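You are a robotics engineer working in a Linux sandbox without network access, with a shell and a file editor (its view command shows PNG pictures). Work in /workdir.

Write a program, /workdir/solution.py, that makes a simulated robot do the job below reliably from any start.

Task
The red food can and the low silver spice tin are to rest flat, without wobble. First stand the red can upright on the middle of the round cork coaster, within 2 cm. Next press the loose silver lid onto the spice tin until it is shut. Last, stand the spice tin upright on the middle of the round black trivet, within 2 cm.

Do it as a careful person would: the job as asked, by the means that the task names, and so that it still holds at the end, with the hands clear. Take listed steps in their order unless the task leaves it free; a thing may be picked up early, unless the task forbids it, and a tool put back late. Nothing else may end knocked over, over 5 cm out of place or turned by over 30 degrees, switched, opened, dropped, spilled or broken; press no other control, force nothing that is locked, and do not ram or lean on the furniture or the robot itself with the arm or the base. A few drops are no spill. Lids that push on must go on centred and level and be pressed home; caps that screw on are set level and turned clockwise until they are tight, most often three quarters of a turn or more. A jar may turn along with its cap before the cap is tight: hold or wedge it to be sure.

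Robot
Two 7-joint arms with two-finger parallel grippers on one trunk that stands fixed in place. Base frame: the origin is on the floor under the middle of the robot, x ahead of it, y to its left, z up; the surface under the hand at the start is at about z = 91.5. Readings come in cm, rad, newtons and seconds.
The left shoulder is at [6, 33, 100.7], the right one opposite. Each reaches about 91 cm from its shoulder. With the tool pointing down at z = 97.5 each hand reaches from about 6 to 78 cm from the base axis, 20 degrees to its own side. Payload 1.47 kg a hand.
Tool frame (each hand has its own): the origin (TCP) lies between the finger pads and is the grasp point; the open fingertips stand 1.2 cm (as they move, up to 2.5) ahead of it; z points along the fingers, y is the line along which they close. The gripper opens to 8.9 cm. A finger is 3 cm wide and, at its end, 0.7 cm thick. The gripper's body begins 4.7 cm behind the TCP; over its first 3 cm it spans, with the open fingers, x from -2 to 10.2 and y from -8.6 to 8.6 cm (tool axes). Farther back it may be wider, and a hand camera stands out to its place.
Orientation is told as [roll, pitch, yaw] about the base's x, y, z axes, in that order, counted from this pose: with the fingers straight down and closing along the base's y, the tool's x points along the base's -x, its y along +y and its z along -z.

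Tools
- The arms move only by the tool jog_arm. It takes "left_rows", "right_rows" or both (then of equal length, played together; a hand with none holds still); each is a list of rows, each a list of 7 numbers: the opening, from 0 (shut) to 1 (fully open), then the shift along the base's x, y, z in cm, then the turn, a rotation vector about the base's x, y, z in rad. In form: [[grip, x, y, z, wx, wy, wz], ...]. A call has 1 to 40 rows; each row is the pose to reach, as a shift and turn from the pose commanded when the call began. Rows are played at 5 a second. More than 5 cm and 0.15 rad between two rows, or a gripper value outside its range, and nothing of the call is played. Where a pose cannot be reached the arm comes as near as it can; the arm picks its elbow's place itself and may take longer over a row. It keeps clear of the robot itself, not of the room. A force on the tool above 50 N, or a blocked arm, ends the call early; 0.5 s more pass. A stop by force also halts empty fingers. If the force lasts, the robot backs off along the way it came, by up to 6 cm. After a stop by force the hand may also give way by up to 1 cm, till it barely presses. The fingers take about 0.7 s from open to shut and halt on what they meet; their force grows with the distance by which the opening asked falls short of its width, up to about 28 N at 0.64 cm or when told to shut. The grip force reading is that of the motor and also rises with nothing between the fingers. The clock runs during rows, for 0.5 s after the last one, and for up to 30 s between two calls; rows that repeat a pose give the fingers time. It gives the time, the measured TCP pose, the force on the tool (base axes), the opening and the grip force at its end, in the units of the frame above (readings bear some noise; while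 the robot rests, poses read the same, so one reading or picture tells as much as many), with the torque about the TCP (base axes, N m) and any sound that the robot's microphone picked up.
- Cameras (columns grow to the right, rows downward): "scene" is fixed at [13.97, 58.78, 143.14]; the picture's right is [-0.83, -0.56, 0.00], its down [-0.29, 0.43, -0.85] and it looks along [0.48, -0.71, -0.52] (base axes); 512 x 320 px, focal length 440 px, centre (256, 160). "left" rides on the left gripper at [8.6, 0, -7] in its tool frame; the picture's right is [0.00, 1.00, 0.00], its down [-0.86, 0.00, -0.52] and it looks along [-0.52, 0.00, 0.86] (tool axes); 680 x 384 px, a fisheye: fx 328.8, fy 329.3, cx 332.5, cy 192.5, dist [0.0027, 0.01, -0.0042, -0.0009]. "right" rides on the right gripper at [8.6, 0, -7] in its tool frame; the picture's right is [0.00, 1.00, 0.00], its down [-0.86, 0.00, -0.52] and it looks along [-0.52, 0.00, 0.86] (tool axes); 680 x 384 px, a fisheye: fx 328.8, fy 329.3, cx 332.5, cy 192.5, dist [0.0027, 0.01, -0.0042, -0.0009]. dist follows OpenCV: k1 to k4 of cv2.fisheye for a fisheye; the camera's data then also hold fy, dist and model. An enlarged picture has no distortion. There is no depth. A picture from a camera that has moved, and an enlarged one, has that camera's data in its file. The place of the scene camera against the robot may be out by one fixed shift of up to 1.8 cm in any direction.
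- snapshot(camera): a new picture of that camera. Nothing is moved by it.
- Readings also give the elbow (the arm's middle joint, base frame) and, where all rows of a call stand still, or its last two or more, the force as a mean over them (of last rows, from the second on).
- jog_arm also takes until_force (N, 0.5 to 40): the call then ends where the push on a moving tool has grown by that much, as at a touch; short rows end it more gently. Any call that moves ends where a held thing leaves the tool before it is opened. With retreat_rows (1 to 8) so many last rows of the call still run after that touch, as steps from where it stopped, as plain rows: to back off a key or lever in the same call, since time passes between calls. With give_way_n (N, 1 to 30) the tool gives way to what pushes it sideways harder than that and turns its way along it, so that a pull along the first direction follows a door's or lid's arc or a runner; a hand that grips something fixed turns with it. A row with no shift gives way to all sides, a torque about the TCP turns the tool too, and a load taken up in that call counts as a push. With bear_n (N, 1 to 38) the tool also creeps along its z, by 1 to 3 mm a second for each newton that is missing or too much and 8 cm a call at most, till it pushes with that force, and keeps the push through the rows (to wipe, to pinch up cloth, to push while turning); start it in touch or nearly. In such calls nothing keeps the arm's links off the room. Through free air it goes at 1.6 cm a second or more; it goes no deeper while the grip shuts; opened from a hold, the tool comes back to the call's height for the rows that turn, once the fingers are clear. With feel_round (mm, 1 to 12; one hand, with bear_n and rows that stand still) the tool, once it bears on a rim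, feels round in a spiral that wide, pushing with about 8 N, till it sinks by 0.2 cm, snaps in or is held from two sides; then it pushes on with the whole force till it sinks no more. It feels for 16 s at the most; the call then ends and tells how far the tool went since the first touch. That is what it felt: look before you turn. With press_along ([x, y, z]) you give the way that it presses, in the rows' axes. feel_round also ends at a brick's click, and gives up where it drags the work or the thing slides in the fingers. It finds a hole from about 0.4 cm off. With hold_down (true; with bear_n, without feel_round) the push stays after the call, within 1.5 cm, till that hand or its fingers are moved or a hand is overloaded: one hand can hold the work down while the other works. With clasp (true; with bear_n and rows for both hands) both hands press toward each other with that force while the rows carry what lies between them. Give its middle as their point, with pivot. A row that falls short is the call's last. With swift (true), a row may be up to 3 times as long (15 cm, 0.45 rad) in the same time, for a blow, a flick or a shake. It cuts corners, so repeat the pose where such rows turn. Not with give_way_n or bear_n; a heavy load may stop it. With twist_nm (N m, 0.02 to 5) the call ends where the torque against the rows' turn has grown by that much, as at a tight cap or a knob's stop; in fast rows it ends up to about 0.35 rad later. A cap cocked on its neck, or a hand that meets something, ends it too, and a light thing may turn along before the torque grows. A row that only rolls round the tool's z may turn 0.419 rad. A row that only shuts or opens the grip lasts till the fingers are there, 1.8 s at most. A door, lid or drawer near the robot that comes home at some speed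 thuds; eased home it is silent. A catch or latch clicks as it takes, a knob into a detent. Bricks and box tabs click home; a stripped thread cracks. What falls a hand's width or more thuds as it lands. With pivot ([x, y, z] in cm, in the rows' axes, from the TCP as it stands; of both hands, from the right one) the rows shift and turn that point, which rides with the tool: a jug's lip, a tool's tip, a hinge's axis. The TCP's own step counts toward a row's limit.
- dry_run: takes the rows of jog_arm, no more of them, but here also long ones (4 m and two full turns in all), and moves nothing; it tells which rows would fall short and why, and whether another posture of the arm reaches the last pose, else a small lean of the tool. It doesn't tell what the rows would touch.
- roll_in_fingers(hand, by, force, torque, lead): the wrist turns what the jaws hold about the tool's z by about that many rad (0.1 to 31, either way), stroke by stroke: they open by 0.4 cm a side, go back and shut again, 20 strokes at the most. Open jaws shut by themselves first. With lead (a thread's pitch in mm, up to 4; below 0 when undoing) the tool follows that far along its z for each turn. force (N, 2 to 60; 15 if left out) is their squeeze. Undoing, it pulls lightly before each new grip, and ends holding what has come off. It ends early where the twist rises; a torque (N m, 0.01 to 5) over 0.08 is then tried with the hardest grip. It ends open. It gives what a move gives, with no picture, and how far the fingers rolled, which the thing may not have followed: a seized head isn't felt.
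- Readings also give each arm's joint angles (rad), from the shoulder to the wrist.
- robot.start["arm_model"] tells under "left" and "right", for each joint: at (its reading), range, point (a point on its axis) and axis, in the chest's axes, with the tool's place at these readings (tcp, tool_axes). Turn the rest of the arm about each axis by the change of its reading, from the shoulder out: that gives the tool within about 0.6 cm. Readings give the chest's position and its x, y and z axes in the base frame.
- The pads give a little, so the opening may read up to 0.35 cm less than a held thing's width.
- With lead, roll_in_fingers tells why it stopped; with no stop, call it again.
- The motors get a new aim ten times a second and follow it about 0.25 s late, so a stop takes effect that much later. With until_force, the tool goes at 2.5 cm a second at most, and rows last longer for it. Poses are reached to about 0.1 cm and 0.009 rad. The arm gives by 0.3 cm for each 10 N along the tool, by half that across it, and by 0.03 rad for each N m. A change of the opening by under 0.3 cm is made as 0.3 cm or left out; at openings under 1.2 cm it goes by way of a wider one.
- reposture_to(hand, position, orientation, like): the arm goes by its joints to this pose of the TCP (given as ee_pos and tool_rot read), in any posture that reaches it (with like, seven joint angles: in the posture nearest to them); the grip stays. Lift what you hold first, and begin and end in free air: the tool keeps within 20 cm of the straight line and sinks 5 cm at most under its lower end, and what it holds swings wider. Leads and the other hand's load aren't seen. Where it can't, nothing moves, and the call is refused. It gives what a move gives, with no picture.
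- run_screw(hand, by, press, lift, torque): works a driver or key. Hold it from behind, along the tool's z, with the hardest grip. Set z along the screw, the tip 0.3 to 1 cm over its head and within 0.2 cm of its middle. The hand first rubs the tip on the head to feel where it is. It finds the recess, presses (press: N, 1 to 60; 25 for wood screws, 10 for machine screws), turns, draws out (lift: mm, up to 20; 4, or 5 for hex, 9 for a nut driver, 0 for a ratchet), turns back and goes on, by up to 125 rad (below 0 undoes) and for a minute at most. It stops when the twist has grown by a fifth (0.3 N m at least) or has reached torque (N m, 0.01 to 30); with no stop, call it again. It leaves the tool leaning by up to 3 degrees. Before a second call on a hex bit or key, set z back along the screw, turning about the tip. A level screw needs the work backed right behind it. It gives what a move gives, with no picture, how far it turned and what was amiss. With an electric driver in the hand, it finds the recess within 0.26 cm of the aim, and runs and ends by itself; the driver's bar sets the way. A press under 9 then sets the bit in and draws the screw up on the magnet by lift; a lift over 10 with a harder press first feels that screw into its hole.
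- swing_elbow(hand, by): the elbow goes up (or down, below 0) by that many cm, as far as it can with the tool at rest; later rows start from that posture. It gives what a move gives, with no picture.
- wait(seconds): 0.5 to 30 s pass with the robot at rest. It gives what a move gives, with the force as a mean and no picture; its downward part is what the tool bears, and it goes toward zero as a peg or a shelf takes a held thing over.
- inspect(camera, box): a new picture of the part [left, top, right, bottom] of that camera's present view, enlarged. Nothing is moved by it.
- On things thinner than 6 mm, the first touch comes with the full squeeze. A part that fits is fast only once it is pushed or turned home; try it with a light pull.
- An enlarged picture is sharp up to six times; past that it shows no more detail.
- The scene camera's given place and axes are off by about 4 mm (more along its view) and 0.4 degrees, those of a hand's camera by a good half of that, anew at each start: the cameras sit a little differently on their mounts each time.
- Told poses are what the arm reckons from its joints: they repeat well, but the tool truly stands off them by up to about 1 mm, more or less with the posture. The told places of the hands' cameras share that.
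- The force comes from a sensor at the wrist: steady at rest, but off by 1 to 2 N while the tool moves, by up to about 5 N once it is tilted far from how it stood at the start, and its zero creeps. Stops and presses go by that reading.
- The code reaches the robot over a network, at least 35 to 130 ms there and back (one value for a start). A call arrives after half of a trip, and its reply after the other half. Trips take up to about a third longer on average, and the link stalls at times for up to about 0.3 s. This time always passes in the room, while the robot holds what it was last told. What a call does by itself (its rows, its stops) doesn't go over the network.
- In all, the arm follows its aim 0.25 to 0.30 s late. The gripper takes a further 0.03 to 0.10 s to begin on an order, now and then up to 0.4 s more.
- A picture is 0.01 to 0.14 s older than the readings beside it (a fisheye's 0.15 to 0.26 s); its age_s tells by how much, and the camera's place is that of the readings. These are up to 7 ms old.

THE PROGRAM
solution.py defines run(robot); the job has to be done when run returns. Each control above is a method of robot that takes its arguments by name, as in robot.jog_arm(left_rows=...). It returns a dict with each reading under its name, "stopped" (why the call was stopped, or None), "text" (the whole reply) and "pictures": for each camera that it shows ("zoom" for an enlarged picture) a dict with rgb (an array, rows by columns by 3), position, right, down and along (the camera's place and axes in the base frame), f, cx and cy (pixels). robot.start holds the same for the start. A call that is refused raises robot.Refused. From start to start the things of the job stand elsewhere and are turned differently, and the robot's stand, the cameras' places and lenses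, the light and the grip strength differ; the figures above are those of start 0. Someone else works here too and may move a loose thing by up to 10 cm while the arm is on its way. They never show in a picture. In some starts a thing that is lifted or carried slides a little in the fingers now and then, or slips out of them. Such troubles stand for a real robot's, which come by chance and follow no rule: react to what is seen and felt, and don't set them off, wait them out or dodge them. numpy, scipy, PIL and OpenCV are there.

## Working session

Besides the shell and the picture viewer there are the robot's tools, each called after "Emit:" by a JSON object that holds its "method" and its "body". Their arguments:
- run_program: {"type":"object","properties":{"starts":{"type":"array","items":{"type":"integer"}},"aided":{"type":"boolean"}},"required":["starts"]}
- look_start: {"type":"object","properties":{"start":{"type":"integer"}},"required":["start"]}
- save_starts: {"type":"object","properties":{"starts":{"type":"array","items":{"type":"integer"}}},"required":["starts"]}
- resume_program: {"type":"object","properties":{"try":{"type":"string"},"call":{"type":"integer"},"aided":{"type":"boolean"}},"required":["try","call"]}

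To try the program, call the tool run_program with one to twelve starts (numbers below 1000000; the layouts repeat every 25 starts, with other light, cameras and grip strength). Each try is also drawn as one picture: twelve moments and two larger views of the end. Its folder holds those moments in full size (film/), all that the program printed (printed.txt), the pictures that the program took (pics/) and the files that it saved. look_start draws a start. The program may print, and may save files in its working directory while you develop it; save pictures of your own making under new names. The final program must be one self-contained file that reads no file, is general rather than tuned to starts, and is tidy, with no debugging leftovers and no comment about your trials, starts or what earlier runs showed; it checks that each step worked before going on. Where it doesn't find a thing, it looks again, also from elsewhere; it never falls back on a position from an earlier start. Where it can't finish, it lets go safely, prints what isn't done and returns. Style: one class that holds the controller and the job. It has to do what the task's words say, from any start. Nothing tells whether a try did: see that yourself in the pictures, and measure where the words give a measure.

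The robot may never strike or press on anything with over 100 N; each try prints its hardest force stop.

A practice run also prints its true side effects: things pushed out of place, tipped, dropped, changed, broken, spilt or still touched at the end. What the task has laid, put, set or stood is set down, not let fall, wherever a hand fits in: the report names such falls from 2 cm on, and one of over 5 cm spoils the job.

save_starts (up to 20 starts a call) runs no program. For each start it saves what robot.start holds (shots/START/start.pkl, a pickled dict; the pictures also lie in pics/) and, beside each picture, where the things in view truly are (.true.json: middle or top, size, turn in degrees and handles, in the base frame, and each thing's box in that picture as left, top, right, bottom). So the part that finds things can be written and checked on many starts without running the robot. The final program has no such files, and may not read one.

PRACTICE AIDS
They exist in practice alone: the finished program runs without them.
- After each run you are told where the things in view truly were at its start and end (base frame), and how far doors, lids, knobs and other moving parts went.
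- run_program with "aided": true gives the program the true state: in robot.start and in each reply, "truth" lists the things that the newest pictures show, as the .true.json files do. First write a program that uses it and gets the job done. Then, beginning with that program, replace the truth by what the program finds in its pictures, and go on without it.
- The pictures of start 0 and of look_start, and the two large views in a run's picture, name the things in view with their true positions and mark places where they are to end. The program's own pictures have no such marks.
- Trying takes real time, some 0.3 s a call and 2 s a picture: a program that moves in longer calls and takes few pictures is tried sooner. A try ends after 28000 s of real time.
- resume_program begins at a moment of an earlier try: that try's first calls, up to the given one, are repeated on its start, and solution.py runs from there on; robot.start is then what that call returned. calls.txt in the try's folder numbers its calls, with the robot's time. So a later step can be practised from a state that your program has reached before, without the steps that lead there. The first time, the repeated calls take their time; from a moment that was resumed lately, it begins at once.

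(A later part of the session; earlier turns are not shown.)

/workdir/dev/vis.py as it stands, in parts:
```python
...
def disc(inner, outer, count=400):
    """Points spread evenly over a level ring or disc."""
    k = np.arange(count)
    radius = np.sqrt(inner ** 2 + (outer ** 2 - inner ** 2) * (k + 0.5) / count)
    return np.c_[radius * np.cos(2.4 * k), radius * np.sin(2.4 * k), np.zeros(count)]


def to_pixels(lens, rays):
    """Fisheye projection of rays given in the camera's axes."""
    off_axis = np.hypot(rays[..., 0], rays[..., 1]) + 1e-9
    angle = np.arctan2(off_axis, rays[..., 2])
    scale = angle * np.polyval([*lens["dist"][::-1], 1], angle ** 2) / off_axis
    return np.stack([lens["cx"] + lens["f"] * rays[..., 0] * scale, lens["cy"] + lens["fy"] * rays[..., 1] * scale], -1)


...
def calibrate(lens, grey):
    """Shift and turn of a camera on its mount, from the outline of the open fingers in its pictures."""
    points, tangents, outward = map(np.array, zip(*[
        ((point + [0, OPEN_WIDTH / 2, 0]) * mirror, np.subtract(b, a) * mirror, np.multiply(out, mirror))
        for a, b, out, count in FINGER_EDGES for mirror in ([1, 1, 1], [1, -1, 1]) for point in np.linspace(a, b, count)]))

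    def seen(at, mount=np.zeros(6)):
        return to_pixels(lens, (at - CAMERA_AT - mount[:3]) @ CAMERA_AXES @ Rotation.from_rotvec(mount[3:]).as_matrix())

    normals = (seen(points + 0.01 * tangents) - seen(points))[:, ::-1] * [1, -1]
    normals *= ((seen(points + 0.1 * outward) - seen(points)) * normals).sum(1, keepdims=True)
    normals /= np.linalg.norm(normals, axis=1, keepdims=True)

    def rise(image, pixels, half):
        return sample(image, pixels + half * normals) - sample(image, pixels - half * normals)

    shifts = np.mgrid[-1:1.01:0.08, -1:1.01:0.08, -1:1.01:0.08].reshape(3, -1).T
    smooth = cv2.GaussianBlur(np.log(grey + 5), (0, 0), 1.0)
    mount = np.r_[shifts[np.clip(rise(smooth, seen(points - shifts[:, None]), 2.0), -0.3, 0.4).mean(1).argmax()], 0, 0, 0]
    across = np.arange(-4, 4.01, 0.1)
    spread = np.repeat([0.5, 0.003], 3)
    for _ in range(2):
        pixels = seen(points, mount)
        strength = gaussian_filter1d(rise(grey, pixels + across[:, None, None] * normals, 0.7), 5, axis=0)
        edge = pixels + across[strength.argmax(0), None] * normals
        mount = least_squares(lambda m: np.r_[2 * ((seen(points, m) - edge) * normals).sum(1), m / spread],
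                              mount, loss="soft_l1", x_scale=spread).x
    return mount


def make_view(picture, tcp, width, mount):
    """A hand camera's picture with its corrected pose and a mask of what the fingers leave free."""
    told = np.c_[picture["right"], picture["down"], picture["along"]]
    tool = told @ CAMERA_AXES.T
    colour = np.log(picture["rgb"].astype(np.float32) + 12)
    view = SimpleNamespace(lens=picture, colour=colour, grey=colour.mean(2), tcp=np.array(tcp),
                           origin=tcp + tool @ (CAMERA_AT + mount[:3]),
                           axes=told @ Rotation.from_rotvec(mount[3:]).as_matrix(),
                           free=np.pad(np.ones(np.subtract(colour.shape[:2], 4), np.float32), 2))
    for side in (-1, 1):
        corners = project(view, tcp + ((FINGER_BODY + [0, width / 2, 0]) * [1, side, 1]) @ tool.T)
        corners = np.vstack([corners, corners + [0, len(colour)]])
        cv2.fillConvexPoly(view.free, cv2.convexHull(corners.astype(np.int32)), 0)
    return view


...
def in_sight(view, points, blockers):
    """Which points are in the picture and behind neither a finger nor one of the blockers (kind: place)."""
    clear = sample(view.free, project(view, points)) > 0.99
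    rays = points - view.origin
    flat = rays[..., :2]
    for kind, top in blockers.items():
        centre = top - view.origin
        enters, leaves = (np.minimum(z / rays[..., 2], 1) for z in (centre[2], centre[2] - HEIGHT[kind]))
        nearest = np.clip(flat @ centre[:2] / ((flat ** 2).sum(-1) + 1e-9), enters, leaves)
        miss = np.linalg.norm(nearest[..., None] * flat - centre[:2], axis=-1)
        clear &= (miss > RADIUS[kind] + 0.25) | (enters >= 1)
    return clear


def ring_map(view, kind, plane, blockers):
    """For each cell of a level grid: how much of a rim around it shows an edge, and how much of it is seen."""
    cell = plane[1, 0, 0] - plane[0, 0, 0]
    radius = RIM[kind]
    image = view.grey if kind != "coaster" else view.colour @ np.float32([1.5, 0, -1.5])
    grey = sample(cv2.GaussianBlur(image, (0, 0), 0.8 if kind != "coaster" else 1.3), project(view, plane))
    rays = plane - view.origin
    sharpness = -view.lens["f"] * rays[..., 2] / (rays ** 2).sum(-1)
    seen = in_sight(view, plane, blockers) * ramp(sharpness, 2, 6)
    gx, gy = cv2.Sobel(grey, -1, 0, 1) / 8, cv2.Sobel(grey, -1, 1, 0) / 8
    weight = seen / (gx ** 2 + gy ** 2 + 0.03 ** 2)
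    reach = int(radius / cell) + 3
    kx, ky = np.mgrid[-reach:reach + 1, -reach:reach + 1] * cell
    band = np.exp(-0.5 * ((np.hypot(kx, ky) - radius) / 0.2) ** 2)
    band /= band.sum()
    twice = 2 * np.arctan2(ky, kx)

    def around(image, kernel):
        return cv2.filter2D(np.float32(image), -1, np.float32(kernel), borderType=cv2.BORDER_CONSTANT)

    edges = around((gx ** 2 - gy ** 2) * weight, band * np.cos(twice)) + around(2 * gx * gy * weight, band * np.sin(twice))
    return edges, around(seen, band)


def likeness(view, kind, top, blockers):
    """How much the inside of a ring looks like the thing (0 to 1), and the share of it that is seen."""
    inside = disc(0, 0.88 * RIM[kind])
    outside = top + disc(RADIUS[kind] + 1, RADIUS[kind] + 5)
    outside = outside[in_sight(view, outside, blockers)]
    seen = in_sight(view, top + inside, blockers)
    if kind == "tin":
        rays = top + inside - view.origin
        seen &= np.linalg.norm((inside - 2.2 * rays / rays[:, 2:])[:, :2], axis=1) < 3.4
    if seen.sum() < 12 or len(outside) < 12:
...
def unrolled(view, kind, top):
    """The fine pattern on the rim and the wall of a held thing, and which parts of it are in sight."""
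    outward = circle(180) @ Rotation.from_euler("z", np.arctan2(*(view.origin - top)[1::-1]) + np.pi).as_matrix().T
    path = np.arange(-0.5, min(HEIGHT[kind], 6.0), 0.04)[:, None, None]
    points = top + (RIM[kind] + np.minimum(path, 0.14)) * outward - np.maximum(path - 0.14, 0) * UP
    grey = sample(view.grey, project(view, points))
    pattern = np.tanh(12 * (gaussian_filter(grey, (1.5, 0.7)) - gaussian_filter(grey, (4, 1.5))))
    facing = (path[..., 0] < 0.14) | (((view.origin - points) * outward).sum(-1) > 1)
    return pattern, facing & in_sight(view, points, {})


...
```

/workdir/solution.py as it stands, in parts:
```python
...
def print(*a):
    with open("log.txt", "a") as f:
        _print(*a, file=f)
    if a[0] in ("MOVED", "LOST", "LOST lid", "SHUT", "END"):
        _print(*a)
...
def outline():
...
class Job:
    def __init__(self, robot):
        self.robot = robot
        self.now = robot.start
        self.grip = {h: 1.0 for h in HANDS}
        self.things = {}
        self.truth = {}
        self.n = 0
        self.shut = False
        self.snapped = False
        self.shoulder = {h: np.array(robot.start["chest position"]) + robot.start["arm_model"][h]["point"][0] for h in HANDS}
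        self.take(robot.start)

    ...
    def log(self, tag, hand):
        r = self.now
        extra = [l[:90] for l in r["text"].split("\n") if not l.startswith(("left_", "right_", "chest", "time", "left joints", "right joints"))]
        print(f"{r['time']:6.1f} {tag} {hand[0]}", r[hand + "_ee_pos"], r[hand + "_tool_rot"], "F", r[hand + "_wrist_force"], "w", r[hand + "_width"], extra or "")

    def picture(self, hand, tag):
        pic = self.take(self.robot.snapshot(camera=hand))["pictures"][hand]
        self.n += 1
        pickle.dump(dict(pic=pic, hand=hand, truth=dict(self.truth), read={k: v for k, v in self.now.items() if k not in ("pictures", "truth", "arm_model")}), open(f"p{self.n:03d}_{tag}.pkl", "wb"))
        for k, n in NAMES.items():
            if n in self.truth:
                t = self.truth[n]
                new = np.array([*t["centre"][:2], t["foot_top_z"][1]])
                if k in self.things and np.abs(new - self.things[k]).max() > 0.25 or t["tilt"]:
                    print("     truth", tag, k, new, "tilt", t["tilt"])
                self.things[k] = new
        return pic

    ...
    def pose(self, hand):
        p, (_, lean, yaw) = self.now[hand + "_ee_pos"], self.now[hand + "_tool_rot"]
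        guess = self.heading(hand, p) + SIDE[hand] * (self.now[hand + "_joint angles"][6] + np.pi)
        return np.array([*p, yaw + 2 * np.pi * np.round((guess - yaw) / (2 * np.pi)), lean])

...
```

```bash
cd /workdir && cat > dev/final.py <<'EOF'
"""Stand the can on the coaster, press the lid onto the spice tin, and stand the tin on the trivet.

The things are found by their round rims in the pictures of the hand cameras. A thing is looked at again
just before it is touched, watched while it is carried, and seen in its place before the job goes on.

Lengths are in cm in the base frame. Every thing is an upright cylinder, and its place is the middle of its top.
A pose of a hand is (x, y, z, yaw, lean); the lean tips the fingers toward the side of the hand's camera.
"""
from types import SimpleNamespace

import cv2
import numpy as np
from scipy.ndimage import gaussian_filter, gaussian_filter1d, maximum_filter
from scipy.optimize import least_squares
from scipy.spatial import ConvexHull
from scipy.spatial.transform import Rotation

COUNTER = 91.5
UP = np.array([0.0, 0.0, 1.0])
HANDS = ("left", "right")
SIDE = {"left": 1, "right": -1}

RADIUS = {"can": 3.75, "coaster": 5.0, "tin": 4.0, "lid": 4.2, "lidded tin": 4.2, "trivet": 9.0, "dish": 5.1}
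HEIGHT = {"can": 11.0, "coaster": 0.8, "tin": 4.6, "lid": 1.2, "lidded tin": 4.9, "trivet": 1.8, "dish": 5.2}
RIM = {"can": 3.74, "coaster": 5.0, "tin": 3.86, "lid": 4.06, "lidded tin": 4.06, "trivet": 9.0, "dish": 5.0}
RECESS = {"can": 0.4, "trivet": 0.5}  # how far below the top its edges lie on average
GRIP_DEPTH = {"can": 2.8, "tin": 2.2, "lid": 0.0, "lidded tin": 2.5}
BASES = ("coaster", "trivet")
SEATED = 5.0  # top of the loose lid above the tin's foot
RIM_BIAS = 0.06  # the tin's rim looks this much farther from the camera than the lid's

# The hand in its tool frame: camera, fingers (y counts from the pad's face) and outline.
CAMERA_AT = np.array([8.6, 0.0, -7.1])
CAMERA_AXES = np.array([[0, 1, 0], [-0.856, 0, -0.517], [-0.517, 0, 0.856]]).T
OPEN_WIDTH = 8.88
FINGER_BODY = np.array([(x, y, z) for x in (-1.7, 1.7)
                        for y, z in ((-0.1, 1.4), (1, 1.4), (1.3, -2.3), (3, -3), (-0.1, -2.5))])
FINGER_EDGES = (  # from, to, outward direction, samples
    ((0.96, 0, 1.03), (-1.24, 0, 1.03), (0, 0, 1), 12),
    ((-1.42, 0, 0.7), (-1.42, 0, -2.0), (-1, 0, 0), 12),
    ((1.41, 0.35, 1.16), (1.41, 0.7, 1.16), (0, 0, 1), 4),
    ((1.41, 0.85, 1.0), (1.41, 0.85, -0.1), (0, 1, 0), 6),
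    ((1.41, 0.94, -0.6), (1.41, 0.94, -2.2), (0, 1, 0), 8))
OUTLINE = np.array(
    [(x, side * y, z) for y, z in ((5.2, 1.3), (5.6, -0.7), (6.1, -2.7), (7.2, -3.7), (8.6, -4.7), (8.6, -7.7))
     for side in (-1, 1) for x in (-1.6, 0, 1.6)]
    + [(x, y, -4.7) for x in (-2, 2, 6, 8, 10.5) for y in (-2.5, 0, 2.5)]
    + [(x, y, -5.5) for x in (-2, 2) for y in (-6, 6)] + [(12, y, -7.5) for y in (-2.5, 2.5)]
    + [(4.4 * np.cos(a), 5.6 * np.sin(a), z) for z in (-8, -12, -16, -21) for a in np.arange(8) * np.pi / 4])
WRIST_BEHIND, WRIST_OFFSET, ARM_LENGTH = 24.7, 7.6, 64.8
LEANS = (0.0, 0.2, 0.35, 0.5, 0.62, 0.75)

# Poses around a shoulder: (distance, bearing toward the hand's own side, height above the counter, lean).
PARKED = (30, 0.35, 28, 0.0)
LOOKOUTS = (((48, -0.45, 29, 0.72), (45, 0.3, 29, 0.72), PARKED),
            ((36, 0.7, 29, 0.5), (52, 0.0, 22, 0.6), (36, -0.6, 29, 0.4), PARKED))
HOVER = COUNTER + 14.5  # empty fingers pass over all the things at this height
ASIDE = 4.5  # the held lid waits this far from the tin, so that the camera sees both
GOES = 8


def ramp(value, zero, one):
    return np.clip((value - zero) / (one - zero), 0, 1)


def apart(a, b):
    return np.hypot(a[0] - b[0], a[1] - b[1])


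def circle(count, first=0.0):
    angle = first + np.arange(count) * 2 * np.pi / count
    return np.c_[np.cos(angle), np.sin(angle), np.zeros(count)]


def disc(inner, outer, count=400):
    """Points spread evenly over a level ring or disc."""
    k = np.arange(count)
    radius = np.sqrt(inner ** 2 + (outer ** 2 - inner ** 2) * (k + 0.5) / count)
    return np.c_[radius * np.cos(2.4 * k), radius * np.sin(2.4 * k), np.zeros(count)]


def tool_axes(pose):
    c, s, cl, sl = np.cos(pose[3]), np.sin(pose[3]), np.cos(pose[4]), np.sin(pose[4])
    return np.array([[-c * cl, -s, -c * sl], [-s * cl, c, -s * sl], [sl, 0.0, -cl]])


def shifted(pose, by):
    return np.r_[pose[:3] + by, pose[3:]]


def backed(pose, height):
    """The pose drawn back along the fingers to this height."""
    along = tool_axes(pose)[:, 2]
    return shifted(pose, along * (height - pose[2]) / along[2])


def grasp_pose(kind, top, yaw, lean):
    """Where the hand holds a thing, with the fingertips clear of what it stands on."""
    lowest = top[2] - HEIGHT[kind] + 0.45 + 1.5 * np.sin(lean) + 1.2 * np.cos(lean)
    pose = np.r_[top[:2], max(top[2] - GRIP_DEPTH[kind], lowest), yaw, lean]
    if kind == "lid":
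        pose[:2] -= 1.5 * np.sin(lean) * np.array([np.cos(yaw), np.sin(yaw)])
    return pose


def resampled(poses, step, turn):
    """Even steps along a chain of poses, without its first."""
    poses = np.array(poses)
    change = np.diff(poses, axis=0)
    size = np.maximum(np.linalg.norm(change[:, :3], axis=1) / step, np.linalg.norm(change[:, 3:], axis=1) / turn)
    way = np.r_[0, np.cumsum(size + 1e-6)]
    stops = np.linspace(0, way[-1], int(np.ceil(way[-1])) + 1)[1:]
    return list(np.stack([np.interp(stops, way, column) for column in poses.T], 1))


def to_pixels(lens, rays):
    """Fisheye projection of rays given in the camera's axes."""
    off_axis = np.hypot(rays[..., 0], rays[..., 1]) + 1e-9
    angle = np.arctan2(off_axis, rays[..., 2])
    scale = angle * np.polyval([*lens["dist"][::-1], 1], angle ** 2) / off_axis
    return rays[..., :2] * scale[..., None] * [lens["f"], lens["fy"]] + [lens["cx"], lens["cy"]]


def project(view, points):
    return to_pixels(view.lens, (points - view.origin) @ view.axes)


def sample(image, pixels):
    grid = np.float32(pixels).reshape(-1, pixels.shape[-2], 2)
    values = cv2.remap(image, grid, None, cv2.INTER_LINEAR, borderMode=cv2.BORDER_REPLICATE)
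    return values.reshape(pixels.shape[:-1] + image.shape[2:])


def calibrate(pictures):
    """Shift and turn of a camera on its mount, from the outline of the open fingers in its pictures."""
    grey = np.mean([picture["rgb"] for picture in pictures], (0, 3), np.float32)
    points, tangents, outward = map(np.array, zip(*[
        ((point + [0, OPEN_WIDTH / 2, 0]) * mirror, np.subtract(b, a) * mirror, np.multiply(out, mirror))
        for a, b, out, count in FINGER_EDGES for mirror in ([1, 1, 1], [1, -1, 1])
        for point in np.linspace(a, b, count)]))

    def seen(at, mount=np.zeros(6)):
        turn = Rotation.from_rotvec(mount[3:]).as_matrix()
        return to_pixels(pictures[0], (at - CAMERA_AT - mount[:3]) @ CAMERA_AXES @ turn)

    normals = (seen(points + 0.01 * tangents) - seen(points))[:, ::-1] * [1, -1]
    normals *= ((seen(points + 0.1 * outward) - seen(points)) * normals).sum(1, keepdims=True)
    normals /= np.linalg.norm(normals, axis=1, keepdims=True)

    def rise(image, pixels, half):
        return sample(image, pixels + half * normals) - sample(image, pixels - half * normals)

    shifts = np.mgrid[-1:1.01:0.08, -1:1.01:0.08, -1:1.01:0.08].reshape(3, -1).T
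    rises = rise(cv2.GaussianBlur(np.log(grey + 5), (0, 0), 1.0), seen(points - shifts[:, None]), 2.0)
    mount = np.r_[shifts[np.clip(rises, -0.3, 0.4).mean(1).argmax()], 0, 0, 0]
    across = np.arange(-4, 4.01, 0.1)
    spread = np.repeat([0.5, 0.003], 3)
    for _ in range(2):
        pixels = seen(points, mount)
        strength = gaussian_filter1d(rise(grey, pixels + across[:, None, None] * normals, 0.7), 5, axis=0)
        edge = pixels + across[strength.argmax(0), None] * normals
        mount = least_squares(lambda m: np.r_[2 * ((seen(points, m) - edge) * normals).sum(1), m / spread],
                              mount, loss="soft_l1", x_scale=spread).x
    return mount


def make_view(shot, mount):
    """A hand camera's picture with its corrected pose and a mask of what the fingers leave free."""
    told = np.c_[shot.picture["right"], shot.picture["down"], shot.picture["along"]]
    tool = told @ CAMERA_AXES.T
    colour = np.log(shot.picture["rgb"].astype(np.float32) + 12)
    view = SimpleNamespace(lens=shot.picture, colour=colour, grey=colour.mean(2),
                           origin=shot.tcp + tool @ (CAMERA_AT + mount[:3]),
                           axes=told @ Rotation.from_rotvec(mount[3:]).as_matrix(),
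                           free=np.pad(np.ones(np.subtract(colour.shape[:2], 4), np.float32), 2))
    for side in (-1, 1):
        corners = project(view, shot.tcp + ((FINGER_BODY + [0, shot.width / 2, 0]) * [1, side, 1]) @ tool.T)
        corners = np.vstack([corners, corners + [0, len(colour)]])
        cv2.fillConvexPoly(view.free, cv2.convexHull(corners.astype(np.int32)), 0)
    return view


def in_sight(view, points, blockers):
    """Which points are in the picture and behind neither a finger nor one of the blockers (kind: place)."""
    clear = sample(view.free, project(view, points)) > 0.99
    rays = points - view.origin
    flat = rays[..., :2]
    for kind, top in blockers.items():
        centre = top - view.origin
        enters, leaves = (np.minimum(z / rays[..., 2], 1) for z in (centre[2], centre[2] - HEIGHT[kind]))
        nearest = np.clip(flat @ centre[:2] / ((flat ** 2).sum(-1) + 1e-9), enters, leaves)
        miss = np.linalg.norm(nearest[..., None] * flat - centre[:2], axis=-1)
        clear &= (miss > RADIUS[kind] + 0.25) | (enters >= 1)
    return clear


def ring_map(view, kind, plane, blockers):
    """For each cell of a level grid: how much of a rim around it shows an edge, and how much of it is seen."""
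    if kind == "coaster":
        image = cv2.GaussianBlur(view.colour @ np.float32([1.5, 0, -1.5]), (0, 0), 1.3)
    else:
        image = cv2.GaussianBlur(view.grey, (0, 0), 0.8)
    level = sample(image, project(view, plane))
    rays = plane - view.origin
    pixels_per_cm = -view.lens["f"] * rays[..., 2] / (rays ** 2).sum(-1)
    seen = in_sight(view, plane, blockers) * ramp(pixels_per_cm, 2, 6)
    gx, gy = cv2.Sobel(level, -1, 0, 1) / 8, cv2.Sobel(level, -1, 1, 0) / 8
    weight = seen / (gx ** 2 + gy ** 2 + 0.03 ** 2)
    cell = plane[1, 0, 0] - plane[0, 0, 0]
    size = int(RIM[kind] / cell) + 3
    kx, ky = np.mgrid[-size:size + 1, -size:size + 1] * cell
    band = np.exp(-0.5 * ((np.hypot(kx, ky) - RIM[kind]) / 0.2) ** 2)
    band /= band.sum()
    twice = 2 * np.arctan2(ky, kx)

    def around(values, kernel):
        return cv2.filter2D(np.float32(values), -1, np.float32(kernel), borderType=cv2.BORDER_CONSTANT)

    edges = around((gx ** 2 - gy ** 2) * weight, band * np.cos(twice))
    return edges + around(2 * gx * gy * weight, band * np.sin(twice)), around(seen, band)


def likeness(view, kind, top, blockers):
    """How much the inside of a ring looks like the thing (0 to 1), and the share of it that is seen."""
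    inside = disc(0, 0.88 * RIM[kind])
    outside = top + disc(RADIUS[kind] + 1, RADIUS[kind] + 5)
    outside = outside[in_sight(view, outside, blockers)]
    seen = in_sight(view, top + inside, blockers)
    if kind == "tin":  # only where the look goes down to the spice
        rays = top + inside - view.origin
        seen &= np.linalg.norm((inside - 2.2 * rays / rays[:, 2:])[:, :2], axis=1) < 3.4
    if seen.sum() < 12 or len(outside) < 12:
        return 0.0, 0.0
    points = top + inside[seen]
    colour = sample(view.colour, project(view, points)) - np.median(sample(view.colour, project(view, outside)), 0)
    red, green, blue = colour.T
    gx, gy = (sample(view.grey, project(view, points + step)) - sample(view.grey, project(view, points - step))
              for step in 0.15 * np.eye(3)[:2])
    grain = (gx + 1j * gy) ** 2 / (gx ** 2 + gy ** 2 + 0.05 ** 2)
    if kind == "can":  # rings around its middle
        score = ramp((grain * np.exp(-2j * np.arctan2(inside[seen, 1], inside[seen, 0]))).real.mean(), 0.15, 0.3)
    elif kind == "coaster":  # the colour of cork
        score = ramp(np.mean((red - blue > 0.1) & (abs(red - green - 0.22) < 0.19) & (green - blue < 0.3)), 0.3, 0.7)
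    elif kind == "tin":  # dark, and grainy without a direction
        score = ramp(np.mean(colour.mean(1) < -0.2), 0.3, 0.7) * ramp(abs(grain.mean()), 0.5, 0.3)
    elif kind == "trivet":  # colourless parallel bars
        score = ramp(abs(grain.mean()), 0.15, 0.35) * ramp(np.median(red - blue), 0.1, 0.0)
    elif kind in ("lid", "lidded tin"):  # smooth silver
        score = ramp(abs(grain).mean(), 0.7, 0.5) * ramp(np.median(red - blue), -0.02, -0.1)
    else:
        score = 1.0
    return score, seen.mean()


def detect(kind, views, centre, reach, heights, blockers):
    """Places within reach of the centre where the views show such a thing, as (score, place), best first."""
    span = np.arange(-reach - RADIUS[kind] - 1, reach + RADIUS[kind] + 1, 0.25)
    x, y = np.meshgrid(centre[0] + span, centre[1] + span, indexing="ij")
    allowed = np.maximum(abs(x - centre[0]), abs(y - centre[1])) <= reach
    found = []
    for z in heights:
        plane = np.stack([x, y, np.full_like(x, z - RECESS.get(kind, 0))], -1)
        edges, seen = np.sum([ring_map(view, kind, plane, blockers) for view in views], 0)
        score = np.where(allowed & (seen > 0.3), edges / (seen + 0.25 * np.sqrt(len(views))), 0)
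        peaks = (score == maximum_filter(score, 13)) & (score > 0.15)
        for value, top in sorted(zip(score[peaks], plane[peaks]), key=lambda peak: -peak[0])[:12]:
            like, share = np.array([likeness(view, kind, top, blockers) for view in views]).T
            found.append((value * (like @ share + 0.004) / (share.sum() + 0.01), np.r_[top[:2], z]))
    return sorted(found, key=lambda item: -item[0])


def fit_rim(view, kind, top, blockers):
    """Fit a circle to a top rim at a given height: its middle, its apparent size as a factor, and its support."""
    spokes = circle(360)
    model = np.c_[spokes[:, :2], np.ones(360)]
    across = np.arange(-45, 46) * 0.02

    def response(ring):
        middle = top + np.r_[ring[:2], 0]
        points = middle + (RIM[kind] + ring[2] + across)[:, None, None] * spokes
        profile = gaussian_filter1d(sample(view.grey, project(view, points)), 1.5, axis=1, mode="wrap")
        if kind == "tin":  # a bright line
            edge = -120 * gaussian_filter1d(profile, 3.5, axis=0, order=2)
        else:  # a step from bright to dark
            edge = -20 * gaussian_filter1d(profile, 2.5, axis=0, order=1)
        seen = in_sight(view, points[45], blockers)
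        return np.tanh(np.maximum(edge, 0)) * seen, seen.sum()

    rings = np.mgrid[-0.52:0.53:0.04, -0.52:0.53:0.04, -0.12:0.13:0.04].reshape(3, -1).T
    rows = np.clip(np.rint(45 + rings @ model[::3].T / 0.02).astype(int), 0, 90)
    ring = rings[response(np.zeros(3))[0][rows, np.arange(0, 360, 3)].sum(1).argmax()]
    edge, seen = response(ring)
    peak = across[38 + edge[38:53].argmax(0)]
    weight = edge[38:53].max(0) * (abs(peak) < 0.13)
    change = least_squares(lambda c: weight * (model @ c - peak) / 0.03, np.zeros(3), loss="cauchy").x
    support = np.sum((abs(model @ change - peak) < 0.06) & (weight > 0.2)) / max(seen, 150)
    ring = ring + change
    return top + np.r_[ring[:2], 0], 1 + ring[2] / RIM[kind], support


def measure(view, kind, top, heights, blockers):
    """A thing's exact place and its support (0 to 1); the apparent size picks among the likely heights."""
    for _ in range(2):
        top, size, support = fit_rim(view, kind, top, blockers)
        ray = (top - view.origin) / size
        by_size = view.origin + ray
        z = min(heights, key=lambda height: abs(height - by_size[2]))
        if abs(z - by_size[2]) > 0.1 - 0.03 * ray[2]:
            z = by_size[2]
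        top = view.origin + ray * (z - view.origin[2]) / ray[2]
    return np.r_[(top + by_size)[:2] / 2, z], support


def unrolled(view, kind, top):
    """The fine pattern on the rim and the wall of a held thing, and which parts of it are in sight."""
    outward = circle(180, np.arctan2(*(top - view.origin)[1::-1]))
    path = np.arange(-0.64, min(HEIGHT[kind], 6.0), 0.04)[:, None, None]
    points = top + (RIM[kind] + 0.14 + np.minimum(path, 0)) * outward - np.maximum(path, 0) * UP
    grey = sample(view.grey, project(view, points))
    pattern = np.tanh(12 * (gaussian_filter(grey, (1.5, 0.7)) - gaussian_filter(grey, (4, 1.5))))
    facing = (path[..., 0] < 0) | (((view.origin - points) * outward).sum(-1) > 1)
    return pattern, facing & in_sight(view, points, {})


def sinking(view, kind, top, reference):
    """How far below this place a held thing shows its reference pattern, and how well it matches (0 to 1)."""
    best = 0.0, 0.0
    for depth in np.arange(-0.96, 4.0, 0.08):
        pattern, shown = unrolled(view, kind, top - depth * UP)
        a, b = reference[0][reference[1] & shown], pattern[reference[1] & shown]
        match = a @ b / np.sqrt((a @ a) * (b @ b) + 1e-9)
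        if match > best[1]:
            best = depth, match
    return best


class Job:
    """Controller of the two arms, and the job done with it."""

    def __init__(self, robot):
        self.robot = robot
        self.now = robot.start
        chest = np.array(robot.start["chest position"])
        self.shoulder = {hand: chest + robot.start["arm_model"][hand]["point"][0] for hand in HANDS}
        self.grip = dict.fromkeys(HANDS, 1.0)
        self.mount = {}
        self.places = {}  # where each thing was last seen
        self.seen = set()  # the things that the latest picture confirmed
        self.dishes = []
        self.doubts = []  # (kind, place) where a close look showed no such thing
        self.setbacks = 0
        self.load = None
        self.snapped = False
        self.shut = False

    # Reach and room

    def bearing(self, hand, point):
        return np.arctan2(*(point[:2] - self.shoulder[hand][:2])[::-1])

    def pose(self, hand):
        """The hand's pose, with the yaw counted on through the range of the last joint."""
        tcp, (_, lean, yaw) = np.array(self.now[hand + "_ee_pos"]), self.now[hand + "_tool_rot"]
        rough = self.bearing(hand, tcp) + SIDE[hand] * (self.now[hand + "_joint angles"][6] + np.pi)
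        return np.r_[tcp, yaw + 2 * np.pi * np.round((rough - yaw) / (2 * np.pi)), lean]

    def around_shoulder(self, hand, distance, bearing, height, lean):
        angle = SIDE[hand] * bearing
        tcp = self.shoulder[hand][:2] + distance * np.array([np.cos(angle), np.sin(angle)])
        return np.r_[tcp, COUNTER + height, angle + SIDE[hand] * np.pi, lean]

    def slack(self, hand, pose):
        """How much farther the arm could stretch at this pose."""
        fingers = tool_axes(pose)[:, 2]
        arm = pose[:3] - WRIST_BEHIND * fingers - self.shoulder[hand]
        along = arm @ fingers
        return ARM_LENGTH - np.hypot(along, np.linalg.norm(arm - along * fingers) - WRIST_OFFSET)

    def pulled_in(self, hand, pose, margin=0.8):
        for _ in range(60):
            short = margin - self.slack(hand, pose)
            if short <= 0:
                break
            angle = self.bearing(hand, pose)
            pose = shifted(pose, -max(short, 0.1) * np.array([np.cos(angle), np.sin(angle), 0]))
        return pose

    def others(self, *kinds):
        return {kind: top for kind, top in self.places.items() if kind not in kinds}

    def obstacles(self, *skip):
        """Rows of x, y, height of the top and radius."""
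        rows = [(*top, RADIUS[kind]) for kind, top in self.others(*skip).items()]
        return np.array(rows + [(*top, RADIUS["dish"]) for top in self.dishes]).reshape(-1, 4)

    def clearance(self, hand, pose, obstacles, carried=None):
        """Least gap between the obstacles and the hand, the forearm and the foot of a carried kind of thing."""
        axes = tool_axes(pose)
        arm = pose[:3] - WRIST_BEHIND * axes[:, 2] - self.shoulder[hand]
        points = [pose[:3] + OUTLINE @ axes.T, self.shoulder[hand] + np.outer(np.linspace(0.55, 1, 8), arm) - 4.5 * UP]
        if carried:
            drop = HEIGHT[carried] - GRIP_DEPTH[carried] + (0.45 if carried == "lid" else 1.5)
            points.append(pose[:3] + RADIUS[carried] * circle(12) - drop * UP)
        offsets = np.vstack(points)[:, None] - obstacles[:, :3]
        beside = np.hypot(offsets[..., 0], offsets[..., 1]) - obstacles[:, 3]
        return np.maximum(beside, 1.5 * offsets[..., 2]).min(initial=9.0)

    def route(self, hand, goal, skip=()):
        """Poses from here to the goal: up, around or over what is in the way, and down."""
        start = self.pose(hand)
        carried = self.load.kind if self.load else None
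        obstacles = self.obstacles(carried, *skip)
        way = goal[:2] - start[:2]
        across = np.array([-way[1], way[0], 0]) / (np.linalg.norm(way) + 1e-6)
        margin = min(0.8, self.slack(hand, start), self.slack(hand, goal))
        wanted = min(1.6, *(self.clearance(hand, end, obstacles, carried) for end in (start, goal))) - 0.1
        detours = [(rise, swerve) for rise in (0, 2, 5, 9, 14) for swerve in (0, 4, -4, 8, -8, 12, -12, 16, -16)]
        best_gap, best_path = -np.inf, None
        for rise, swerve in sorted(detours, key=lambda d: (7 if carried else 2) * d[0] + abs(d[1])):
            height = max(start[2], goal[2]) + rise
            middle = shifted((start + goal) / 2, swerve * across)
            corners = [start, *(np.r_[pose[:2], height, pose[3:]] for pose in (start, middle, goal)), goal]
            path = [self.pulled_in(hand, pose, margin) for a, b in zip(corners, corners[1:])
                    for pose in resampled([a, b], 2.0, 0.3)]
            gap = min(self.clearance(hand, pose, obstacles, carried) for pose in path)
            if gap >= wanted:
                return path
            if gap > best_gap + 0.1:
                best_gap, best_path = gap, path
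        return best_path

    def stance(self, hand, kind, top, lean, base=None):
        """The best pose with this lean to hold a thing at this place, as (cost, pose), or None."""
        obstacles = self.obstacles(kind, base)
        favoured = (0.0, 0.7, -0.7)[self.setbacks % 3]
        options = []
        for twist in np.arange(-16, 17) * np.pi / 18:
            pose = grasp_pose(kind, top, self.bearing(hand, top) + SIDE[hand] * (np.pi + twist), lean)
            needed = [pose, shifted(pose, 2.5 * UP), backed(pose, top[2] + 3)]
            slack = min(self.slack(hand, each) for each in needed)
            if slack < 0.8:
                continue
            gap = self.clearance(hand, pose, obstacles)
            if base == "tin":
                aside = shifted(pose, 1.5 * UP - ASIDE * tool_axes(pose)[:, 0])
                gap, slack = min(gap, self.clearance(hand, aside, obstacles, kind)), min(slack, self.slack(hand, aside))
            if gap > 0 and slack >= 0.8:
                cost = 6 * lean + 0.3 * abs(twist - favoured) + 2 * max(0, 2.5 - gap) ** 2 + 0.5 * max(0, 3 - slack)
                options.append((cost, pose))
        return min(options, key=lambda option: option[0], default=None)

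    @staticmethod
    def top_on(kind, spot, base):
        return spot + UP * (SEATED - HEIGHT["tin"] if base == "tin" else HEIGHT[kind])

    def plan(self, kind, spot, base=None):
        """The hand and its poses to take a thing and stand it on a spot (the top of the base, if any), or None."""
        plans = []
        for hand in HANDS:
            for lean in LEANS[:1] if base == "tin" else LEANS:
                start = self.stance(hand, kind, self.places[kind], lean)
                end = start and self.stance(hand, kind, self.top_on(kind, spot, base), lean, base)
                if end:
                    plans.append(SimpleNamespace(cost=start[0] + end[0], hand=hand, start=start[1], end=end[1],
                                                 kind=kind, spot=spot, base=base))
        return min(plans, key=lambda plan: plan.cost, default=None)

    def plan_to_free_spot(self, kind, partners):
        """A plan to move a thing onto bare counter, where one upright hand reaches it and each partner in turn."""
        rims = np.vstack([top + RADIUS[name] * circle(12) for name, top in self.places.items()])[:, :2]
        hull = ConvexHull(rims).equations
        obstacles = self.obstacles(kind)

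        def reach(hand, point, height):
            return self.slack(hand, np.r_[point[:2], COUNTER + height, 0, 0])

        options = []
        for x in np.arange(rims[:, 0].min(), rims[:, 0].max(), 1.5):
            for y in np.arange(rims[:, 1].min(), rims[:, 1].max(), 1.5):
                spot = np.array([x, y, COUNTER])
                gaps = apart(obstacles.T, spot) - obstacles[:, 3] - RADIUS[kind]
                if (hull @ [x, y, 1]).max() > -2 or gaps.min() < 1.5 or apart(spot, self.places[kind]) < 3:
                    continue
                cost = 0.05 * apart(spot, self.places[kind])
                cost += max(0, 4 - (gaps - 0.25 * (obstacles[:, 2] - COUNTER)).min()) ** 2
                for partner, weight in zip(partners, (1.0, 0.05)):
                    nearest = max(reach(hand, self.places[partner], 6) for hand in HANDS)
                    able = [hand for hand in HANDS if reach(hand, self.places[partner], 6) >= min(1.5, nearest)]
                    cost += weight * max(0, 4 - max(reach(hand, spot, 10) for hand in able)) ** 2
                options.append((cost, spot))
        tried = []
        for _, spot in sorted(options, key=lambda option: option[0]):
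            if len(tried) < 25 and all(apart(spot, other) > 3 for other in tried):
                tried.append(spot)
                plan = self.plan(kind, spot)
                if plan:
                    return plan
        return None

    # Moving

    def note(self, reply):
        self.now = reply
        self.snapped |= "snap" in str(reply.get("heard"))
        return not reply["stopped"]

    def play(self, hand, poses, **options):
        """Run through the poses; False if the arm was stopped."""
        poses = list(poses)
        while poses:
            start = self.pose(hand)
            axes = Rotation.from_euler("xyz", self.now[hand + "_tool_rot"]).as_matrix() @ np.diag([-1, 1, -1])
            rows = []
            while poses and len(rows) < 40 and (not rows or abs(poses[0][3] - start[3]) < 2.9):
                pose = poses.pop(0)
                turn = Rotation.from_matrix(tool_axes(pose) @ axes.T).as_rotvec()
                rows.append([self.grip[hand], *(pose - start)[:3].tolist(), *turn.tolist()])
            if not self.note(self.robot.jog_arm(**{hand + "_rows": rows}, **options)):
                return False
        return True

    def follow(self, hand, path, step=None, **options):
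        step = step or (2.0 if self.load else 3.5)
        return self.play(hand, resampled([self.pose(hand), *path], step, 0.1 if self.load else 0.12) + path[-1:],
                         **options)

    def move(self, hand, goal, step=1.5, **options):
        return self.follow(hand, [goal], step, **options)

    def travel(self, hand, goal):
        return self.follow(hand, self.route(hand, goal))

    def stay(self, hand, rows, **options):
        return self.note(self.robot.jog_arm(**{hand + "_rows": [[self.grip[hand], 0, 0, 0, 0, 0, 0]] * rows}, **options))

    def set_grip(self, hand, opening):
        self.grip[hand] = opening
        self.stay(hand, 1)

    def park(self, hand):
        goal = self.around_shoulder(hand, *PARKED)
        if np.linalg.norm(self.pose(hand) - goal) > 1:
            self.travel(hand, goal)

    def make_room(self, hand):
        self.park(HANDS[hand == "left"])

    def hover_pose(self, hand, pose):
        tops = [top[2] for top in self.places.values() if apart(top, pose) < 6]
        return self.pulled_in(hand, backed(pose, max(HOVER, max(tops, default=0) + 7)))

    def withdraw(self, hand):
        """Draw the empty hand back along its fingers, then up to where it sees the place."""
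        here = self.pose(hand)
        hover = self.hover_pose(hand, here)
        self.follow(hand, [self.pulled_in(hand, backed(here, min(here[2] + 5, hover[2]))), hover], 1.5)

    # Looking

    def shoot(self, hand, reply=None):
        if reply is None:
            self.note(self.robot.wait(seconds=0.5))
            reply = self.robot.snapshot(camera=hand)
        return SimpleNamespace(hand=hand, picture=reply["pictures"][hand], tcp=self.pose(hand)[:3],
                               width=self.now[hand + "_width"])

    def heights(self, kind):
        """Where the top of a thing may be."""
        if kind in BASES:
            return [COUNTER + HEIGHT[kind]]
        return [COUNTER + HEIGHT[kind] + under for under in (0, HEIGHT["coaster" if kind == "can" else "trivet"])]

    def survey(self):
        """Look over the counter from several sides and find all the things afresh; False if one is missing."""
        shots = [] if self.mount else [self.shoot(hand, self.robot.start) for hand in HANDS]
        for lookouts in LOOKOUTS:
            for hand in HANDS:
                self.make_room(hand)
                for lookout in lookouts:
                    self.travel(hand, self.around_shoulder(hand, *lookout))
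                    shots.append(self.shoot(hand))
                if hand not in self.mount:
                    self.mount[hand] = calibrate([shot.picture for shot in shots if shot.hand == hand])
            views = [make_view(shot, self.mount[shot.hand]) for shot in shots]
            found = self.find_all(views)
            if min(score for score, _ in found.values()) > 0.3:
                break
        self.places = {kind: top for kind, (score, top) in found.items() if score > 0.15}
        self.shut &= "lid" not in self.places
        self.seen = set()
        if len(self.places) < len(found):
            return False
        self.dishes = []
        middle = np.mean([top for kind, top in self.places.items() if kind not in BASES], 0)
        for score, top in detect("dish", views, middle, 32, [COUNTER + HEIGHT["dish"]], self.places):
            obstacles = self.obstacles()
            if score > 0.22 and (apart(obstacles.T, top) > obstacles[:, 3] + RADIUS["dish"] - 1).all():
                self.dishes.append(top)
        return True

    def find_all(self, views):
        """The best (score, place) for each thing; the tin counts as one thing with its lid or as two."""
        found = {}

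        def best(kind):
            blockers = {name: top for name, (score, top) in found.items() if score > 0.25}
            options = [(score * 0.6 ** sum(name == kind and apart(top, where) < 2.5 for name, where in self.doubts), top)
                       for score, top in detect(kind, views, (45, 5), 68, self.heights(kind), blockers)]
            return max(options, key=lambda option: option[0], default=(0.0, None))

        found["can"] = best("can")
        lidded = best("lidded tin")
        for kind in ("tin", "lid"):
            found[kind] = best(kind)
        if lidded[0] > max(0.25, (found["tin"][0] + found["lid"][0]) / 2):
            found = {"can": found["can"], "lidded tin": lidded}
        for kind in BASES:
            found[kind] = best(kind)
        return found

    def locate(self, view, kind, near, blockers):
        """The thing's place if the view shows it beyond doubt within 12 cm of `near`, else None."""
        heights = sorted({round(near[2], 1), COUNTER + HEIGHT[kind]})
        for score, top in detect(kind, [view], near, 12, heights, blockers)[:5]:
            if kind in BASES:
                return top if score > 0.33 else None
            if score > 0.18:
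                top, support = measure(view, kind, top, self.heights(kind), blockers)
                if support > 0.58:
                    return top
        return None

    def look(self, hand, *targets):
        """Take a picture, place the targets anew, and notice any other thing in plain sight that has moved."""
        view = make_view(self.shoot(hand), self.mount[hand])
        carried = self.load.kind if self.load else None
        if carried:
            self.places[carried] = self.load_top()
        self.seen = set()
        for kind in sorted(self.others(carried), key=lambda name: (name in BASES, name not in targets)):
            was, blockers = self.places[kind], self.others(kind)
            plain = apart(was, view.origin) < 28 and in_sight(view, was + RIM[kind] * circle(36), blockers).mean() > 0.7
            top = self.locate(view, kind, was, blockers) if plain or kind in targets else None
            if top is not None:
                self.seen.add(kind)
                if kind in targets or apart(top, was) > 1.5:
                    self.places[kind] = top
        return view

    def peer(self, hand, kind):
        """Look for a thing from a few steps to each side of here."""
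        here = self.pose(hand)
        carried = self.load.kind if self.load else None
        for step in 8 * circle(4, here[3] + np.pi)[[0, 2, 1, 3]]:
            goal = self.pulled_in(hand, shifted(here, step))
            if self.clearance(hand, goal, self.obstacles(kind, carried), carried) > 1:
                if not self.follow(hand, self.route(hand, goal, (kind,))):
                    return False
                self.look(hand, kind)
                if kind in self.seen:
                    return True
        return False

    def visit(self, hand, pose, kind, *also):
        """Hover over a pose and look at the thing there; True if it is where it was thought to be."""
        was = self.places[kind]
        self.make_room(hand)
        self.travel(hand, self.hover_pose(hand, pose))
        self.look(hand, kind, *also)
        if kind not in self.seen and not self.peer(hand, kind):
            self.doubts.append((kind, self.places.pop(kind)))
            self.setbacks += 1
            return False
        return apart(was, self.places[kind]) < 1.5 and apart(self.pose(hand), self.hover_pose(hand, pose)) < 3

    # Handling

    def load_top(self):
        pose = self.pose(self.load.hand)
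        return pose[:3] + tool_axes(pose) @ self.load.offset

    def pick(self, plan):
        """Take the plan's thing in the hand."""
        hand, kind = plan.hand, plan.kind
        if not self.visit(hand, plan.start, kind):
            return False
        if self.reach_for(hand, kind, *plan.start[3:]):
            self.set_grip(hand, 0.0)
            if abs(self.now[hand + "_width"] - 2 * RADIUS[kind]) < 0.55:
                pose, top = self.pose(hand), self.places[kind]
                offset = (top - pose[:3]) @ tool_axes(pose) * [1, 0, 1]
                self.load = SimpleNamespace(hand=hand, kind=kind, offset=offset, offsets=[offset], rest=top)
                self.load.reference = unrolled(self.look(hand), kind, self.load_top())
                return True
            self.set_grip(hand, 1.0)
        self.setbacks += 1
        self.withdraw(hand)
        return False

    def reach_for(self, hand, kind, yaw, lean):
        """Measure a thing from just above it and lower the open fingers around it."""
        was = self.places[kind]
        if not self.move(hand, backed(grasp_pose(kind, was, yaw, lean), was[2] + 3)):
            return False
        view = make_view(self.shoot(hand), self.mount[hand])
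        top, support = measure(view, kind, was, [was[2]], self.others(kind))
        if support < 0.45 or np.linalg.norm(top - was) > 0.8:
            return False
        self.places[kind] = top
        goal = grasp_pose(kind, top, yaw, lean)
        return self.move(hand, backed(goal, top[2] + 2.3)) and self.move(hand, goal, 0.5, until_force=4)

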